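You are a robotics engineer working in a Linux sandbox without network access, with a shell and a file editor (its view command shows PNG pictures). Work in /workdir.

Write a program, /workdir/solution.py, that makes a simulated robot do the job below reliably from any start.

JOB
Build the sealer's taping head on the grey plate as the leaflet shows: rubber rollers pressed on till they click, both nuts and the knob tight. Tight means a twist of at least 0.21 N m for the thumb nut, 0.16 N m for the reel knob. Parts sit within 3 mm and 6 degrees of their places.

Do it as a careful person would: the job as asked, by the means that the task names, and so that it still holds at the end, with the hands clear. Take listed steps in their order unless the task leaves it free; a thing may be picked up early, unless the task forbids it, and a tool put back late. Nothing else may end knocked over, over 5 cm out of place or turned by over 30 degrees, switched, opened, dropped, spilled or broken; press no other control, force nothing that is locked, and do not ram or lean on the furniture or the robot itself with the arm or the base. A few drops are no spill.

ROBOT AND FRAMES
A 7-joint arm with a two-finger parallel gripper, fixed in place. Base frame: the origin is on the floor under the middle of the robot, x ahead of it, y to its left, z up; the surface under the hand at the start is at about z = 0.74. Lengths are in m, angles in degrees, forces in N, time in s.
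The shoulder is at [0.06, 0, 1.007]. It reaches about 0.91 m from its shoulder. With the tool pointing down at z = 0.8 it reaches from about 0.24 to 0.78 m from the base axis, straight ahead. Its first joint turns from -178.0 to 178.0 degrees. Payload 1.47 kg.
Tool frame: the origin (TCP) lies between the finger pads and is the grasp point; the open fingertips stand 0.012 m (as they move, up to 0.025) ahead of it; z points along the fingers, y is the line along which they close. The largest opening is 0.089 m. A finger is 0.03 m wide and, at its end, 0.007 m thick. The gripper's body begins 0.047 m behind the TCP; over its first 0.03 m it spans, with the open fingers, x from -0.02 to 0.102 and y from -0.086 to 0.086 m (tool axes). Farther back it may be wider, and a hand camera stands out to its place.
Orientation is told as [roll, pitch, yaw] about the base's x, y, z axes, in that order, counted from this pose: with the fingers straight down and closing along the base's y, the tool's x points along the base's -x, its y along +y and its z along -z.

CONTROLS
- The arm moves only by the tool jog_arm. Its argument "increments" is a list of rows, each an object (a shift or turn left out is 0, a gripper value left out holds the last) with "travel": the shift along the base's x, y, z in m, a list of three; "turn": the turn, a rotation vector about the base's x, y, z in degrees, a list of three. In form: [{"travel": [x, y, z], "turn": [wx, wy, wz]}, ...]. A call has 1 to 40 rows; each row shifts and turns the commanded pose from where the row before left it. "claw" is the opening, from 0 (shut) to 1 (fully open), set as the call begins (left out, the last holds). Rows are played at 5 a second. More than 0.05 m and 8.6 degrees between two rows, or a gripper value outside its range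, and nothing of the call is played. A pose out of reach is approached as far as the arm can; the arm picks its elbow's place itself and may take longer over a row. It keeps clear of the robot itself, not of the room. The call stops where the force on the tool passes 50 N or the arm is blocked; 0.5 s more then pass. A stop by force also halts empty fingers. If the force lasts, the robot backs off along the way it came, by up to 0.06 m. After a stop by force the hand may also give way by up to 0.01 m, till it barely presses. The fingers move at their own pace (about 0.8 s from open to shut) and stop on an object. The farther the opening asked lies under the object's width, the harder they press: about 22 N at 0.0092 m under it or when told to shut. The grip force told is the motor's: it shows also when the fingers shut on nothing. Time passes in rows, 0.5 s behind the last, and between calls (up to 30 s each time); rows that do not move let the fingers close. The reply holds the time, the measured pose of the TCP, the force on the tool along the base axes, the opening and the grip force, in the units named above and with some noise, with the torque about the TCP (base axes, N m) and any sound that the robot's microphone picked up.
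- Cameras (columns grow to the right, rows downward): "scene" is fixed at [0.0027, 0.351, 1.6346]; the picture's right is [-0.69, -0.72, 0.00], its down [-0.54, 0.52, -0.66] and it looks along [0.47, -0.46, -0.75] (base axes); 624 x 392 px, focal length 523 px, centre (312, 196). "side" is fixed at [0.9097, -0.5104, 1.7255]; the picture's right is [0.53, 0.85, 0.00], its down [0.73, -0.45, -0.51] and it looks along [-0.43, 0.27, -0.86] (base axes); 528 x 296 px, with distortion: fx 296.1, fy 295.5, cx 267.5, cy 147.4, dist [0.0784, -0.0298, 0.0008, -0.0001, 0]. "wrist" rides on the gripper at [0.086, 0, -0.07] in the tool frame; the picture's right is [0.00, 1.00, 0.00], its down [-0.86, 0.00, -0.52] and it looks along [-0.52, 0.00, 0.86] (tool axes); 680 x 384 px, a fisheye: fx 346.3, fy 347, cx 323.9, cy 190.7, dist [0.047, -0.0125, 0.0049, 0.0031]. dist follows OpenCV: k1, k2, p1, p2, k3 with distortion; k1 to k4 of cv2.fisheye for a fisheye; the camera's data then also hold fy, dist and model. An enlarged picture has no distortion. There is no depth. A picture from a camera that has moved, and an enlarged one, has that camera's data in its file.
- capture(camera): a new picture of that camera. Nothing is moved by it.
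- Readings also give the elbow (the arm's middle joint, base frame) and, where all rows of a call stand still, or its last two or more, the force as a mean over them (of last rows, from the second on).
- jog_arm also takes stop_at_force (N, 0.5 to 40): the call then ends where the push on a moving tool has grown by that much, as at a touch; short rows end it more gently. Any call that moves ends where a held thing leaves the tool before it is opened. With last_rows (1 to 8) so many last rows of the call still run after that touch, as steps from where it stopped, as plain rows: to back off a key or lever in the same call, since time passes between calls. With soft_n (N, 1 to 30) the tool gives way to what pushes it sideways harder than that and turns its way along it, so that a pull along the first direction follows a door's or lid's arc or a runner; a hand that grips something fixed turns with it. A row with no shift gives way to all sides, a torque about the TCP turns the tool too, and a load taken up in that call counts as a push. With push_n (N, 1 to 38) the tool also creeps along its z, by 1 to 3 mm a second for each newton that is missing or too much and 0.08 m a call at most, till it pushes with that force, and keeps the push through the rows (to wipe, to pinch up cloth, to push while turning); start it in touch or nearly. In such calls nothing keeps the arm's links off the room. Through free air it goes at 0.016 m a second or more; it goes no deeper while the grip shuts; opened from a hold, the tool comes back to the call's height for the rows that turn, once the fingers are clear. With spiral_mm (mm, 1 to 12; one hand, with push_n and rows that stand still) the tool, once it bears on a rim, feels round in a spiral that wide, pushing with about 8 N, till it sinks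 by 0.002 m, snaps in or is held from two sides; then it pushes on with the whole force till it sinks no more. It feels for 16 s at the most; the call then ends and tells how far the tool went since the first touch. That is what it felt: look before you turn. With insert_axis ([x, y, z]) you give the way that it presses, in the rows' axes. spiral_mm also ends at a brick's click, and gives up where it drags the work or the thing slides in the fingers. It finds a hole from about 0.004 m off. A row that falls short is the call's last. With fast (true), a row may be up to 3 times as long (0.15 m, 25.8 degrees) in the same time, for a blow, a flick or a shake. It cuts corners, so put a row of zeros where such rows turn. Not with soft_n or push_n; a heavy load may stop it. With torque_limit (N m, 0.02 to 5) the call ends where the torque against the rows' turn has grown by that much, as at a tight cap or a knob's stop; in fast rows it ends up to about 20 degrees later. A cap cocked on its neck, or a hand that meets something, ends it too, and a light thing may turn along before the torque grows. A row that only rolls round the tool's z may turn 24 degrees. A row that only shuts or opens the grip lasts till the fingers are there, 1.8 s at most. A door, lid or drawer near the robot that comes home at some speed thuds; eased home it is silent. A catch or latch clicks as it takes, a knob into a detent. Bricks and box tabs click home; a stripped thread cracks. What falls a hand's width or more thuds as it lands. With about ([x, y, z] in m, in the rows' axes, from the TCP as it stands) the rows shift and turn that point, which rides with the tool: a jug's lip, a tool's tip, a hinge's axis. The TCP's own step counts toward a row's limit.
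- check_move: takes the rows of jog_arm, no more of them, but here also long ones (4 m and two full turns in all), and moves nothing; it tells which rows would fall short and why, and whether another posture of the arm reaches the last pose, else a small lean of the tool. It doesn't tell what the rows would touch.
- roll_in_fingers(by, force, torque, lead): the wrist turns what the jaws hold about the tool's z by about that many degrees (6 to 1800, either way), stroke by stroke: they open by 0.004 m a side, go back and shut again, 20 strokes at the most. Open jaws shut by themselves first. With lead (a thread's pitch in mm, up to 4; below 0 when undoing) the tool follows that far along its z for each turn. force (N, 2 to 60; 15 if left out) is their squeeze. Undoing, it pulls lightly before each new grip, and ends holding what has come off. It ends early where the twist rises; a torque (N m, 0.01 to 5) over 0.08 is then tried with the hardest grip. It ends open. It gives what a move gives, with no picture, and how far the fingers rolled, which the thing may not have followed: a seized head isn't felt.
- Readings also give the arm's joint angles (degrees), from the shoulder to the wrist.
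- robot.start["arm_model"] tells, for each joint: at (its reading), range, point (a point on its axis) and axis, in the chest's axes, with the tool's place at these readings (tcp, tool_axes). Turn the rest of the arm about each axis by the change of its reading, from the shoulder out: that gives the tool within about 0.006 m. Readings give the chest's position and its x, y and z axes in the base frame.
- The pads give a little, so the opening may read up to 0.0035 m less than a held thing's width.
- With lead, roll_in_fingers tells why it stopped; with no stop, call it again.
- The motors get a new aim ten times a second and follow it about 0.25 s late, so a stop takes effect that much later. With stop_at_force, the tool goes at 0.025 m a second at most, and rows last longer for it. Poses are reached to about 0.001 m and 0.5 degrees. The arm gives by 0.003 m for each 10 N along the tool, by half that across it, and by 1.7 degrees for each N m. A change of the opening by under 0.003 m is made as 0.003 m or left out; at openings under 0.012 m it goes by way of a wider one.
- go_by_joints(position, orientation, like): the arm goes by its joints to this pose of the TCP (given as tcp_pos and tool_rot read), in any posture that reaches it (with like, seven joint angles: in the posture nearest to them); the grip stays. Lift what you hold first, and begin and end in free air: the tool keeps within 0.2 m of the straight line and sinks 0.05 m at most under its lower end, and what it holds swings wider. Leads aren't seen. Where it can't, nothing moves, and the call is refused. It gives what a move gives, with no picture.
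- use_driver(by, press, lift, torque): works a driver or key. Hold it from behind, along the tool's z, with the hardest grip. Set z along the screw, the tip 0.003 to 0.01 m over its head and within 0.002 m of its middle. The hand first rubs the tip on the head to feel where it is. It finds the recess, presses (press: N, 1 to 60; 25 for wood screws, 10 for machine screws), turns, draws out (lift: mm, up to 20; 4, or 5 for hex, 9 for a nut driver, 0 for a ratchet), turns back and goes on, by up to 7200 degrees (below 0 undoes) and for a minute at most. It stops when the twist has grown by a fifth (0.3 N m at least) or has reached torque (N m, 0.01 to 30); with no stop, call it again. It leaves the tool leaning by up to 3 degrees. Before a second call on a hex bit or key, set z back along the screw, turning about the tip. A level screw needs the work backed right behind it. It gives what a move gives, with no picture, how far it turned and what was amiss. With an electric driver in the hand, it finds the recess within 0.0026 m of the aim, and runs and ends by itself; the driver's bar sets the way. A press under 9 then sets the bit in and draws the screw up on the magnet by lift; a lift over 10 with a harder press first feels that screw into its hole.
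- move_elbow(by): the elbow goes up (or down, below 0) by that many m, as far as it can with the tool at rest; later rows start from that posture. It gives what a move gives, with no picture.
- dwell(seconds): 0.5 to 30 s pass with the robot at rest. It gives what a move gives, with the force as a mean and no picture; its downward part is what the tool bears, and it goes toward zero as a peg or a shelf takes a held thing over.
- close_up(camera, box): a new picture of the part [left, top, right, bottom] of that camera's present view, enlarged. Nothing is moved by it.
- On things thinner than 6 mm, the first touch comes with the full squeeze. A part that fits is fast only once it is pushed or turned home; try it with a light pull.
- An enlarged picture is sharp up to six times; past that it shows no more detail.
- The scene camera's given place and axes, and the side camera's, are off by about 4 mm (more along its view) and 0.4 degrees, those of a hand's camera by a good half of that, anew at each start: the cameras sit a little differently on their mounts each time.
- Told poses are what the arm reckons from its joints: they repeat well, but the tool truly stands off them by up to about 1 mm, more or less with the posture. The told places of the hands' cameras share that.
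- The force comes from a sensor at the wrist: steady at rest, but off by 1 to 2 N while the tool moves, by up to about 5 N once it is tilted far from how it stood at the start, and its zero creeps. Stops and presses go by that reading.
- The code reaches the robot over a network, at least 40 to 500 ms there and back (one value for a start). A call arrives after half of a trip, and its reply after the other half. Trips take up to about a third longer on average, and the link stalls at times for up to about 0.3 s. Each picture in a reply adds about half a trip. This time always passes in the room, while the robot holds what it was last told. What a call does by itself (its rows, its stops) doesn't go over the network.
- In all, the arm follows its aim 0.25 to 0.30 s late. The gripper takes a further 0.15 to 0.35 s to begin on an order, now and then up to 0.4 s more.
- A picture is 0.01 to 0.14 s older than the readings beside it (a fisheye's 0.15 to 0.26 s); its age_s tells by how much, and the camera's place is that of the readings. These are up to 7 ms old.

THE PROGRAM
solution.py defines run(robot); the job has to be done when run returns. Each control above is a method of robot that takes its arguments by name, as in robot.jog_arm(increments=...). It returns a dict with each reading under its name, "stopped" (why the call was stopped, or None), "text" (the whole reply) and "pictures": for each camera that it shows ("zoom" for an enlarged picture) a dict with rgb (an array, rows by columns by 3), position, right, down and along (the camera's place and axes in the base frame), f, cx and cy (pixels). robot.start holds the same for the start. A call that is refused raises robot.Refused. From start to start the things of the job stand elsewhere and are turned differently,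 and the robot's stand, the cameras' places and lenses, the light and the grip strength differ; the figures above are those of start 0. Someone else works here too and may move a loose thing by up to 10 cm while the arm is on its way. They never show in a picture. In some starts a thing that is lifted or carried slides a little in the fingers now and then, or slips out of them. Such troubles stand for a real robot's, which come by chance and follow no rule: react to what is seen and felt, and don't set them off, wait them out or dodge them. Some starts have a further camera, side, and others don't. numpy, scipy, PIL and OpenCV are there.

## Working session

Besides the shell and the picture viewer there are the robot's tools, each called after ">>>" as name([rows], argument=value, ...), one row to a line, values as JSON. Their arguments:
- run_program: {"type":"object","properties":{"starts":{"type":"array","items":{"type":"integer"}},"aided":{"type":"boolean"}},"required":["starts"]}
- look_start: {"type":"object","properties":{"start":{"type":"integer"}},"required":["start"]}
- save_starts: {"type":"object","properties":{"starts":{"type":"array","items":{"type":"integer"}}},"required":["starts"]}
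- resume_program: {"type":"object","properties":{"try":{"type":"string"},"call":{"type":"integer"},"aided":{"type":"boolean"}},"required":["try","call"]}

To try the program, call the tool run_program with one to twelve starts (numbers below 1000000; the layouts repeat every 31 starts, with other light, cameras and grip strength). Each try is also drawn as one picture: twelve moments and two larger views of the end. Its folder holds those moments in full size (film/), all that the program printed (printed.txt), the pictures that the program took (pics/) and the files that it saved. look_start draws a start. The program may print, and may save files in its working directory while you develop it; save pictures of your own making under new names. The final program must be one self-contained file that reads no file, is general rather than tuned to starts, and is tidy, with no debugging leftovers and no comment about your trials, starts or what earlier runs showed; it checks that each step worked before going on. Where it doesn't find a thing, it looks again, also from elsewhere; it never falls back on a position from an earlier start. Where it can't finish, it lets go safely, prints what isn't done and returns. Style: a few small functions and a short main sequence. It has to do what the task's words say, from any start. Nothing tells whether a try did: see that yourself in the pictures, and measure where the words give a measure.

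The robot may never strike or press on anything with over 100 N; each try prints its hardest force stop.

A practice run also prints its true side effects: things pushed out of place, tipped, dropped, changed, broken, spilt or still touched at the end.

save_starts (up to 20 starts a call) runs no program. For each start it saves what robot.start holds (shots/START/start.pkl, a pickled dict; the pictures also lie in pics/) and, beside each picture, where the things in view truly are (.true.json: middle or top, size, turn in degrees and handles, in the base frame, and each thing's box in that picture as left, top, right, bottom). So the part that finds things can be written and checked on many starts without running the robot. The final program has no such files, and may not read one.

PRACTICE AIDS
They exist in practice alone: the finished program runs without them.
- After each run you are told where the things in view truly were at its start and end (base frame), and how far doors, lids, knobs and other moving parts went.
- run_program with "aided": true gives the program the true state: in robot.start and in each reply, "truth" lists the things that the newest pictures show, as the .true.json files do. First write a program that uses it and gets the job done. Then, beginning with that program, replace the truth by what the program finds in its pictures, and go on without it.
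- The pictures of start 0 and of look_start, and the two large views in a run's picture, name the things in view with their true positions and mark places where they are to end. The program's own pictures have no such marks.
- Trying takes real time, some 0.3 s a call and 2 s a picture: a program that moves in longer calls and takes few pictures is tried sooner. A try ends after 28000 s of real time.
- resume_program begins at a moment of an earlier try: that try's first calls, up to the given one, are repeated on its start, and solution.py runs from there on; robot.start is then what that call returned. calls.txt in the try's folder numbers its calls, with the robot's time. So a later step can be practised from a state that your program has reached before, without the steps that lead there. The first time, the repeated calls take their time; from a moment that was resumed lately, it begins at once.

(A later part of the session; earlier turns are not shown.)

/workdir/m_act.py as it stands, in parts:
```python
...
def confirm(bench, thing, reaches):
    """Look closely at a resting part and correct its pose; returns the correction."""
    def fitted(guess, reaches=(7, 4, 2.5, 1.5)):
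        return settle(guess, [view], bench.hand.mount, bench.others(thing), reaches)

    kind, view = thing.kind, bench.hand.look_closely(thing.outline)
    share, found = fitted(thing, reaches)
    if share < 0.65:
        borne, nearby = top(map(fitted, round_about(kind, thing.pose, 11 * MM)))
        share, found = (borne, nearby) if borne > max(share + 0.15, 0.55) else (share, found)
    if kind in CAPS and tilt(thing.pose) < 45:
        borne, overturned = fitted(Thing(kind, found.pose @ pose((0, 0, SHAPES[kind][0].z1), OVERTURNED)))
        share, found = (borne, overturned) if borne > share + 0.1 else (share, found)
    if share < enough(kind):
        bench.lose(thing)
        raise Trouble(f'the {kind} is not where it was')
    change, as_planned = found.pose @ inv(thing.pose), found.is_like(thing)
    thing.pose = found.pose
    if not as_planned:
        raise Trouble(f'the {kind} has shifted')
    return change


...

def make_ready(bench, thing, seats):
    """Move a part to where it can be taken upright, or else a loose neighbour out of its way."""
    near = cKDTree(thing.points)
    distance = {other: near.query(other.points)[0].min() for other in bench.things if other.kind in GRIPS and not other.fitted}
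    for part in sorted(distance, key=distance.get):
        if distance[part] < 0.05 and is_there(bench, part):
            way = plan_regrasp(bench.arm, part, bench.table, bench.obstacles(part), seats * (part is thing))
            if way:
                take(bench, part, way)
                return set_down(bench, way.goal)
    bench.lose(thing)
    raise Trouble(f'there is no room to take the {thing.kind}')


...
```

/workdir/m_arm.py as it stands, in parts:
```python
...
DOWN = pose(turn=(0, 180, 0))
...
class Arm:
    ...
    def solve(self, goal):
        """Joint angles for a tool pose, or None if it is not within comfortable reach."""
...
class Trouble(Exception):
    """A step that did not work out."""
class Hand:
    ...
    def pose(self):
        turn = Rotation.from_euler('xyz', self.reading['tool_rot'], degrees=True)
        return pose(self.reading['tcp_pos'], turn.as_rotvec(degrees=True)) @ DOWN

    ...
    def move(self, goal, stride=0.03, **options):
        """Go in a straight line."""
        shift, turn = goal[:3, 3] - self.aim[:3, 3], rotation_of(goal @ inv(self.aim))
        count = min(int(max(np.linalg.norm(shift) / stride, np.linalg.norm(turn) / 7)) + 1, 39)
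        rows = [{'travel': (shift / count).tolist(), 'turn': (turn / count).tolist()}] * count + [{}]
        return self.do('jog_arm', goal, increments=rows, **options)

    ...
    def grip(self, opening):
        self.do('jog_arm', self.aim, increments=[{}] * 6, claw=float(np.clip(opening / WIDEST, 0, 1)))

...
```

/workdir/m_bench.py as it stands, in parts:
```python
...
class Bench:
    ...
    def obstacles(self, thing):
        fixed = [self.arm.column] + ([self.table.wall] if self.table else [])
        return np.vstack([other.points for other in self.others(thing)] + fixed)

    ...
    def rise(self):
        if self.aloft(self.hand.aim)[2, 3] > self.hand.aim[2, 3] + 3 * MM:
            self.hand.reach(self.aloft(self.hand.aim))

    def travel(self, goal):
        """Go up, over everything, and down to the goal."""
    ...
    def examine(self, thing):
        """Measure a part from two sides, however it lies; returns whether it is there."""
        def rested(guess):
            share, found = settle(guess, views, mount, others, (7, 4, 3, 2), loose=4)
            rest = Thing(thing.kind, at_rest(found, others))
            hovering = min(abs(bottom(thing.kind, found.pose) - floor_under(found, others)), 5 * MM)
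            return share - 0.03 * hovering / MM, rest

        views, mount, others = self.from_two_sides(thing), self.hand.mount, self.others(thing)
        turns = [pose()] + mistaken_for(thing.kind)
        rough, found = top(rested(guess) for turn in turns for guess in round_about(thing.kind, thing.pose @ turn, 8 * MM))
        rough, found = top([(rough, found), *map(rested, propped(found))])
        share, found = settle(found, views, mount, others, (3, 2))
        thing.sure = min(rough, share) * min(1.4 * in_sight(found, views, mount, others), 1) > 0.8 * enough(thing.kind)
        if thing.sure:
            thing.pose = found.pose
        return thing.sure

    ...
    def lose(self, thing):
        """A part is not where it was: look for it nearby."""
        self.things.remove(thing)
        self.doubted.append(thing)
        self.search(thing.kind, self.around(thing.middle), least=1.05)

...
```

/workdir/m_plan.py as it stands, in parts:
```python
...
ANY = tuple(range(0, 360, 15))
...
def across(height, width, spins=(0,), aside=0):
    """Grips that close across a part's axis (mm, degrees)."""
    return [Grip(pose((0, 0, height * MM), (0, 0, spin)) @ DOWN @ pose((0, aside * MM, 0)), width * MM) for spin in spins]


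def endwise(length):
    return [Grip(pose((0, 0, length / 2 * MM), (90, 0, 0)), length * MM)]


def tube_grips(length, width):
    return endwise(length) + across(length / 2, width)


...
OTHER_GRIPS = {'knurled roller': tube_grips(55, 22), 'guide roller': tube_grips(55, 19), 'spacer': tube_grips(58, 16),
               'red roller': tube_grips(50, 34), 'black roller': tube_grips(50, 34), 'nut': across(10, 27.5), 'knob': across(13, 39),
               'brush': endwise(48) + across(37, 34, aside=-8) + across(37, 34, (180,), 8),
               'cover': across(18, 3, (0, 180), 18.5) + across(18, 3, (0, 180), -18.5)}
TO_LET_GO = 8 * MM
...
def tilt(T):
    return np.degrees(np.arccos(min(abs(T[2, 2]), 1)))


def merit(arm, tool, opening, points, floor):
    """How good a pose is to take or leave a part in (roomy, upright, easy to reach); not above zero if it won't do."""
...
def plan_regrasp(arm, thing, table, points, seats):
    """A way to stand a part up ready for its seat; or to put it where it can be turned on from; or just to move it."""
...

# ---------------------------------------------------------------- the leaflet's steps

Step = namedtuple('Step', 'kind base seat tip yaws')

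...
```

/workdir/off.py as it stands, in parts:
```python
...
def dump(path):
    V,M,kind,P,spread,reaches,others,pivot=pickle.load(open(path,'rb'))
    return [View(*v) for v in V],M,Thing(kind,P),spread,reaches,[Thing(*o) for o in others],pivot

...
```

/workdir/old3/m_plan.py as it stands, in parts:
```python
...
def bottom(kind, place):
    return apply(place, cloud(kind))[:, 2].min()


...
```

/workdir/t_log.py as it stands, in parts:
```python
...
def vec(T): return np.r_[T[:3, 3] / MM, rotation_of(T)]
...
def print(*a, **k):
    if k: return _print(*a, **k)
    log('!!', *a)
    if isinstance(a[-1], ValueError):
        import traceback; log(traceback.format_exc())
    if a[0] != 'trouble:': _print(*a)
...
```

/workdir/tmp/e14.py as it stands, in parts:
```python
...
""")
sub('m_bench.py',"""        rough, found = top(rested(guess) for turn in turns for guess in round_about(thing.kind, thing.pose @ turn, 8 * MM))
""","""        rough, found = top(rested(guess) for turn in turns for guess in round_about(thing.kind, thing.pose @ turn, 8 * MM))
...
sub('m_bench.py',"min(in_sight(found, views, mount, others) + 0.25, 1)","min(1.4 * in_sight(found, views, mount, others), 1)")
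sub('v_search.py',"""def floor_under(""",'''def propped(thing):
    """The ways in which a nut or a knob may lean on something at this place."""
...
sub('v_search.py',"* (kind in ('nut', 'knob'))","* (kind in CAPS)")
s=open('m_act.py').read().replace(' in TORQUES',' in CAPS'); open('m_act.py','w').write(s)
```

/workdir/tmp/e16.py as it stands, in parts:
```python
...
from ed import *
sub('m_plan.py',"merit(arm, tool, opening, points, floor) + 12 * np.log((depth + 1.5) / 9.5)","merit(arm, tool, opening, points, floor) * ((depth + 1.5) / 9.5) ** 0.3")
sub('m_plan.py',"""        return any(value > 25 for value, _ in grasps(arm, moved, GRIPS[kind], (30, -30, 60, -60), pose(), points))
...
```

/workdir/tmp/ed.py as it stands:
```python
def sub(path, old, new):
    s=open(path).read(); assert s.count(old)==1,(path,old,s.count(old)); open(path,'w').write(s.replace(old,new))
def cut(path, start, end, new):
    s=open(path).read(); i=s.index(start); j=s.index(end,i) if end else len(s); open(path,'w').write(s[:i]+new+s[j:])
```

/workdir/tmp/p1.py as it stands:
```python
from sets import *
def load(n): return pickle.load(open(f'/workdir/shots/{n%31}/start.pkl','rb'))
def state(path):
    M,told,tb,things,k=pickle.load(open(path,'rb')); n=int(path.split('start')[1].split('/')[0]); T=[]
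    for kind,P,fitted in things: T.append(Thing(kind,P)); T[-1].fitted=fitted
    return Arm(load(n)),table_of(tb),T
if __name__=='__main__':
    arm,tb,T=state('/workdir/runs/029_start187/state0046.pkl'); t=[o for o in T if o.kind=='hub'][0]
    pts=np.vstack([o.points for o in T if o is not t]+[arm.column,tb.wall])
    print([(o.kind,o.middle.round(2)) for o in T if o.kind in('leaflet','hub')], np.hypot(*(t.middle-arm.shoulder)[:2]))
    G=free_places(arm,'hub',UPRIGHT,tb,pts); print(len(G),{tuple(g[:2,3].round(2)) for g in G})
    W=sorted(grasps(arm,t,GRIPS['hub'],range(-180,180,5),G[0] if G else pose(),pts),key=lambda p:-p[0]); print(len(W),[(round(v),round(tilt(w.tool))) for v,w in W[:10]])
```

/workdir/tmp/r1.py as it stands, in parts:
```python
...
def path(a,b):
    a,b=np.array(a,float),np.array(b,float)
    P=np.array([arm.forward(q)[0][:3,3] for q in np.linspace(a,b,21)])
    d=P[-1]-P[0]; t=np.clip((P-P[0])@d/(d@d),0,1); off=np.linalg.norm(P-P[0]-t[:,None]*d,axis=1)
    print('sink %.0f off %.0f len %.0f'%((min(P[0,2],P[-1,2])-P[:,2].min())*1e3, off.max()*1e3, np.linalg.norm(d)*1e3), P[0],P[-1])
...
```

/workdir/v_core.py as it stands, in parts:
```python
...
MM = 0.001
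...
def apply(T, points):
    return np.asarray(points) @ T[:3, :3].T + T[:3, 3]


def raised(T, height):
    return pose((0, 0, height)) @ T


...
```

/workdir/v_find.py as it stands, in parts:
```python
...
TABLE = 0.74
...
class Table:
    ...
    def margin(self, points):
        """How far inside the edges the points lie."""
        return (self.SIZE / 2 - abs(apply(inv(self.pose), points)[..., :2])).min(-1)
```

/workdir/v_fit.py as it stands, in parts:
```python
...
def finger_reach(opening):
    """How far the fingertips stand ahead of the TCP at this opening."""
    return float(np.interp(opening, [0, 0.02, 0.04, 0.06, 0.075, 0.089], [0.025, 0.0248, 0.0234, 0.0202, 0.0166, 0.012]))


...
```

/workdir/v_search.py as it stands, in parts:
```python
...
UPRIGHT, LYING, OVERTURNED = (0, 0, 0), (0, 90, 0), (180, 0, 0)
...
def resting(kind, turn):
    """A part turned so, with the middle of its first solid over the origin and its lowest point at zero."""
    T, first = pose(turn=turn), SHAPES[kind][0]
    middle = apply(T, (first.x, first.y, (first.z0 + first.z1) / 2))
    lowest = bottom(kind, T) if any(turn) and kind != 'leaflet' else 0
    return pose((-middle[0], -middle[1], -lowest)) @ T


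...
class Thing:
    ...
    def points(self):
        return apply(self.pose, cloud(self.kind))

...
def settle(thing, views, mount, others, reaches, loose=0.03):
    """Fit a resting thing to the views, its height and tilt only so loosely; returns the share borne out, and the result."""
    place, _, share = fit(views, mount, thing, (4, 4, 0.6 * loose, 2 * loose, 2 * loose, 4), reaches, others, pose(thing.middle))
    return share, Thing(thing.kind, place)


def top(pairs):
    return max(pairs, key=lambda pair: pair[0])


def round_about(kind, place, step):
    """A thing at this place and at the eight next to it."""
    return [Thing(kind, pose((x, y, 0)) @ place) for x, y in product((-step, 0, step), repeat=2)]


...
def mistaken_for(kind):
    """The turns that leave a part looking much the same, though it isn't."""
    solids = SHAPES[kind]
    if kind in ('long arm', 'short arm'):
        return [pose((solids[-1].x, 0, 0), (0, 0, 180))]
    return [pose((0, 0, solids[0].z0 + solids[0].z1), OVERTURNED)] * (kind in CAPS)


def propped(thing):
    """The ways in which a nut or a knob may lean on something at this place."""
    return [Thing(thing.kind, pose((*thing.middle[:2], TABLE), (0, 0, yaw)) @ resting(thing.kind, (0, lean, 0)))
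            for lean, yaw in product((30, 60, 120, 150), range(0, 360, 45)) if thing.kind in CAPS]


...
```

View /workdir/tmp/v.png

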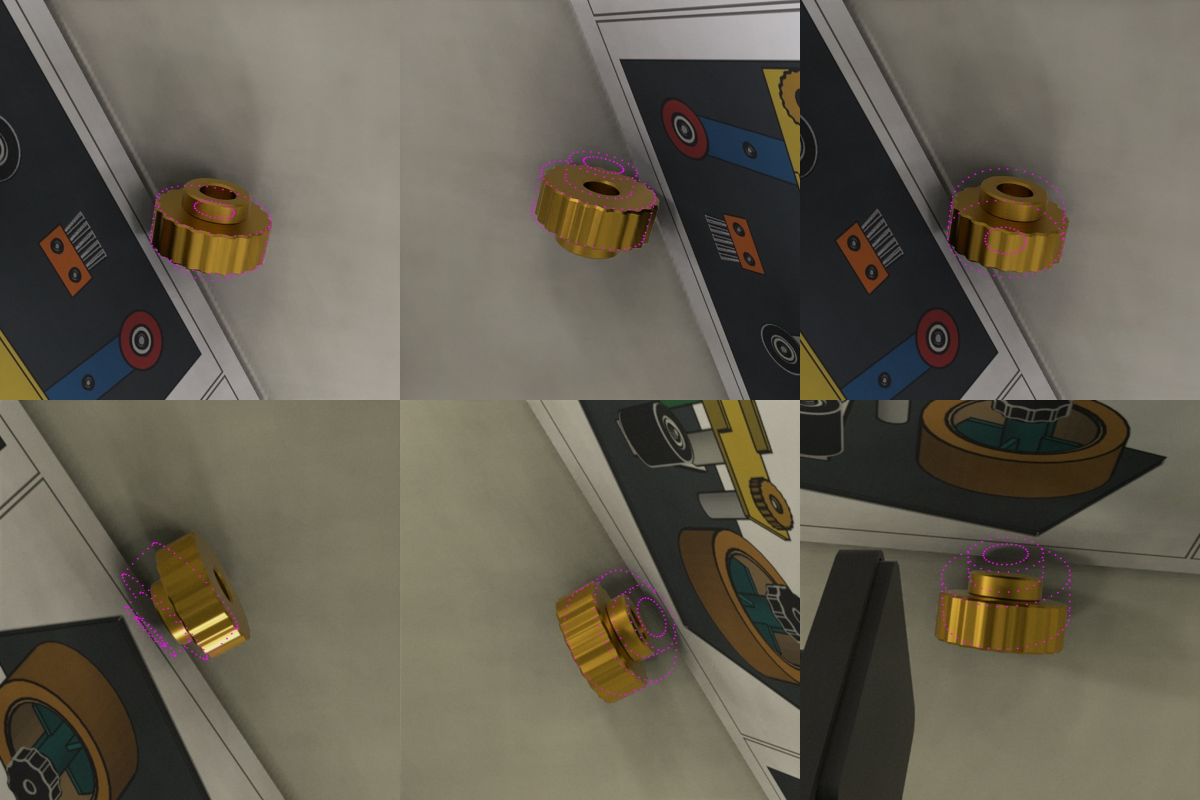

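```bash
cd /workdir; cat > tmp/e17.py <<'EOF'
import sys; sys.path.insert(0,'/workdir/tmp')
from ed import *
cut('m_bench.py',"        turns = [pose()] + mistaken_for(thing.kind)\n","        share, found = settle(found","""        rough, found = -1, thing
        for tries in (variants, propped, variants):
            rough, found = top([(rough, found), *map(rested, tries(found))])
""")
sub('v_search.py',"product((30, 60, 120, 150), range(0, 360, 45))","product(range(30, 180, 30), range(0, 360, 45))")
sub('v_search.py',"def propped(thing):",'''def variants(thing):
    """The thing as it seems to lie or as it may be mistaken, at its place and next to it."""
    return [guess for turn in [pose()] + mistaken_for(thing.kind) for guess in round_about(thing.kind, thing.pose @ turn, 8 * MM)]


def propped(thing):''')
sub('m_plan.py',"""'black roller': tube_grips(50, 34), 'nut': across(10, 27.5), 'knob': across(13, 39),
""","""'black roller': tube_grips(50, 34),
               'nut': endwise(14.7) + across(10, 27.5), 'knob': endwise(19.7) + across(13, 39),
""")
EOF
python3 tmp/e17.py; cat > tmp/x1.py <<'EOF'
from p1 import *
from multiprocessing import Pool
import time
def work(f):
    views,mount,thing,_,_,others,_=dump(f); t0=time.time()
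    class B(Bench):
        def __init__(s): s.things=others; s.hand=type('H',(),{'mount':mount})
        def from_two_sides(s,t): return views
    n=len(S); ok=B().examine(thing)
    out=f'{f[18:45]} {ok} {S[-1]:.2f} {(thing.middle/MM).round()} {thing.pose[:3,2]} t{time.time()-t0:.0f}'
    if ok and len(sys.argv)>2:
        d=os.path.dirname(f); arm,tb,_=state(sorted(glob.glob(d+'/state0*.pkl'))[0]); pts=np.vstack([o.points for o in others]+[arm.column,tb.wall])
        w=plan_regrasp(arm,thing,tb,pts,[]); out+=' NONE' if not w else f' w{w.grip.width/MM:.0f} {tilt(w.tool):.0f} > {tilt(w.goal):.0f}'
        out+=' near %.1f'%(cKDTree(pts).query(thing.points)[0].min()/MM)
    return out
import off; S=[]; _s=off.settle
def st(*a,**k): r=_s(*a,**k); S.append(r[0]); return r
off.settle=st
print('\n'.join(Pool(2).map(work,sorted(sum((glob.glob('/workdir/runs/'+p) for p in sys.argv[1].split(',')),[])),1)))
EOF
cd tmp; python3 x1.py '033_start234/f0[3-7]*_examine_nut.pkl,033_start223/f0*_examine_nut.pkl' plan
```

```text
start223/f0384_examine_nut. False 0.18 [ 602. -317.  749.] [ 0. -0.  1.] t15
start223/f0456_examine_nut. True 0.65 [ 600. -323.  754.] [-1.    0.04 -0.  ] t15 w28 30 > 90 near 3.1
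start234/f0300_examine_nut. True 0.66 [ 667. -245.  754.] [0.58 0.82 0.  ] t15 NONE near 1.1
start234/f0403_examine_nut. True 0.70 [ 668. -245.  754.] [0.57 0.82 0.  ] t16 NONE near 1.1
start234/f0464_examine_nut. True 0.33 [ 565. -133.  780.] [ 1.    0.04 -0.  ] t17 w28 20 > 90 near 12.8
start234/f0470_examine_nut. True 0.71 [ 668. -245.  754.] [0.57 0.82 0.  ] t15 NONE near 0.9
start234/f0531_examine_nut. True 0.65 [ 668. -245.  754.] [0.56 0.83 0.  ] t20 w28 42 > 90 near 1.1
start234/f0592_examine_nut. True 0.66 [ 668. -245.  754.] [0.57 0.82 0.  ] t16 NONE near 0.9
start234/f0654_examine_nut. True 0.71 [ 667. -245.  754.] [0.57 0.82 0.  ] t16 NONE near 1.3
start234/f0713_examine_nut. True 0.71 [ 668. -245.  754.] [0.57 0.82 0.  ] t16 NONE near 1.1
start234/f0779_examine_nut. True 0.74 [ 668. -245.  754.] [ 0.57  0.82 -0.  ] t16 NONE near 1.2
```

```bash
cd /workdir; cat > tmp/e18.py <<'EOF'
import sys; sys.path.insert(0,'/workdir/tmp')
from ed import *
sub('m_plan.py',"""

# ---------------------------------------------------------------- the leaflet's steps""",'''

def plan_drag(arm, thing, table, points):
    """The pose for the closed fingertips on top of a part (None if there is none), and the shift that takes it into the open."""
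    def openness(shift):
        room = sum(min(higher.query(thing.outline + part * shift)[0].min(), 0.03) for part in (0.2, 0.6, 1))
        return room + min(table.margin(thing.middle + shift), 0.06) - max(np.linalg.norm(thing.middle + shift - arm.shoulder), 0.8)

    higher = cKDTree(points[points[:, 2] > bottom(thing.kind, thing.pose) + MM])
    shift = max((apply(pose(turn=(0, 0, yaw)), (0.05, 0, 0)) for yaw in ANY), key=openness)
    crest = thing.points[thing.points[:, 2] > thing.points[:, 2].max() - MM]
    distances = np.linalg.norm(crest - arm.shoulder, axis=1)
    spot = crest[distances < distances.min() + 8 * MM].mean(0)
    tools = [pose(spot, (0, 0, spin)) @ DOWN @ pose(turn=(0, lean, 0)) @ pose((0.015 * (lean > 0), 0, -finger_reach(0)))
             for spin, lean in product(ANY, (0, 25, 50))]
    value, tool = top((min(merit(arm, at, 0, points, TABLE) for at in (tool, pose(shift) @ tool)), tool) for tool in tools)
    return tool if value > 0 else None, shift


# ---------------------------------------------------------------- the leaflet's steps''')
sub('m_act.py',"def make_ready(bench",'''def drag_clear(bench, thing):
    """Draw a part that the fingers can't get round a little way over the table, under their tips."""
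    hand, (tool, shift) = bench.hand, plan_drag(bench.arm, thing, bench.table, bench.obstacles(thing))
    if tool is not None:
        hand.grip(0)
        bench.travel(raised(tool, 0.015))
        if hand.move(raised(tool, -5 * MM), stride=0.003, stop_at_force=4):
            hand.move(pose(shift) @ hand.aim, stride=0.004, push_n=5, insert_axis=[0, 0, -1])
        bench.rise()


def make_ready(bench''')
sub('m_act.py',"""    bench.lose(thing)
    raise Trouble(f'there is no room""","""    drag_clear(bench, thing)
    bench.lose(thing)
    raise Trouble(f'there is no room""")
EOF
python3 tmp/e18.py; grep -l RESUME t_*.py tmp/*.py *.sh; sed -n '283,300p' runs/033_start234/calls.txt | tr '\n' ';'; ls runs/033_start234/state0[23]*; sed -n '505,535p' runs/028_start201/calls.txt | tr '\n' ';';  ls runs/028_start201/state0[45]*
cat > tmp/x5.py <<'EOF'
from p1 import *
for f,P in (('033_start234/f0300_examine_nut.pkl',pose((.668,-.245,TABLE),(0,0,55))@resting('nut',LYING)),('028_start201/f0535_examine_tape.pkl',None)):
    f='/workdir/runs/'+f; views,mount,thing,_,_,others,_=dump(f); thing.pose=thing.pose if P is None else P
    arm,tb,_=state(sorted(glob.glob(os.path.dirname(f)+'/state0*.pkl'))[0]); pts=np.vstack([o.points for o in others]+[arm.column,tb.wall])
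    tool,shift=plan_drag(arm,thing,tb,pts); print(thing.middle,shift/MM,None if tool is None else (vec(tool),tilt(tool),arm.solve(tool)))
EOF
cd tmp; python3 x5.py
```

```text
t_e7.py
t_log.py
283 563.0 s go_by_joints;284 564.2 s jog_arm;285 564.5 s capture;286 566.2 s go_by_joints;287 567.5 s jog_arm;288 567.8 s capture;289 570.0 s go_by_joints;290 572.0 s jog_arm;291 572.4 s capture;292 574.6 s go_by_joints;293 576.6 s jog_arm;294 576.9 s capture;295 585.7 s go_by_joints;296 587.0 s jog_arm;297 587.4 s close_up;298 592.2 s go_by_joints;299 593.4 s jog_arm;300 593.7 s close_up;runs/033_start234/state0216.pkl
runs/033_start234/state0241.pkl
runs/033_start234/state0264.pkl
runs/033_start234/state0300.pkl
runs/033_start234/state0313.pkl
runs/033_start234/state0333.pkl
runs/033_start234/state0357.pkl
505 1085.1 s jog_arm;506 1086.7 s jog_arm;507 1088.0 s jog_arm;508 1088.4 s close_up;509 1121.2 s jog_arm;510 1122.6 s jog_arm;511 1125.5 s go_by_joints;512 1126.8 s jog_arm;513 1127.3 s close_up;514 1129.0 s jog_arm;515 1133.4 s jog_arm;516 1133.8 s close_up;517 1136.9 s jog_arm;518 1140.2 s go_by_joints;519 1141.6 s jog_arm;520 1142.0 s capture;521 1144.4 s go_by_joints;522 1146.6 s jog_arm;523 1147.0 s capture;524 1148.8 s go_by_joints;525 1150.2 s jog_arm;526 1150.6 s capture;527 1153.0 s go_by_joints;528 1155.2 s jog_arm;529 1155.7 s capture;530 1164.2 s go_by_joints;531 1165.6 s jog_arm;532 1166.1 s close_up;533 1171.0 s go_by_joints;534 1172.3 s jog_arm;535 1172.8 s close_up;runs/028_start201/state0403.pkl
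runs/028_start201/state0427.pkl
runs/028_start201/state0450.pkl
runs/028_start201/state0469.pkl
runs/028_start201/state0488.pkl
runs/028_start201/state0508.pkl
runs/028_start201/state0536.pkl
runs/028_start201/state0546.pkl
runs/028_start201/state0585.pkl
[ 0.67 -0.25  0.75] [-50.   0.   0.] (array([ 668.  , -245.  ,  792.5 , -127.28,  127.28,    0.  ]), np.float64(0.0), array([-21.93,  47.63,   0.  ,  76.25,  -0.  ,  56.12,  68.07]))
[ 0.98 -0.04  0.76] [-50.   0.   0.] (array([923.65, -32.29, 815.6 , 156.29, -20.58,  72.88]), np.float64(50.0), array([ -2.51,  75.21,   0.  ,  43.58, -39.1 ,  15.21,  46.23]))
```

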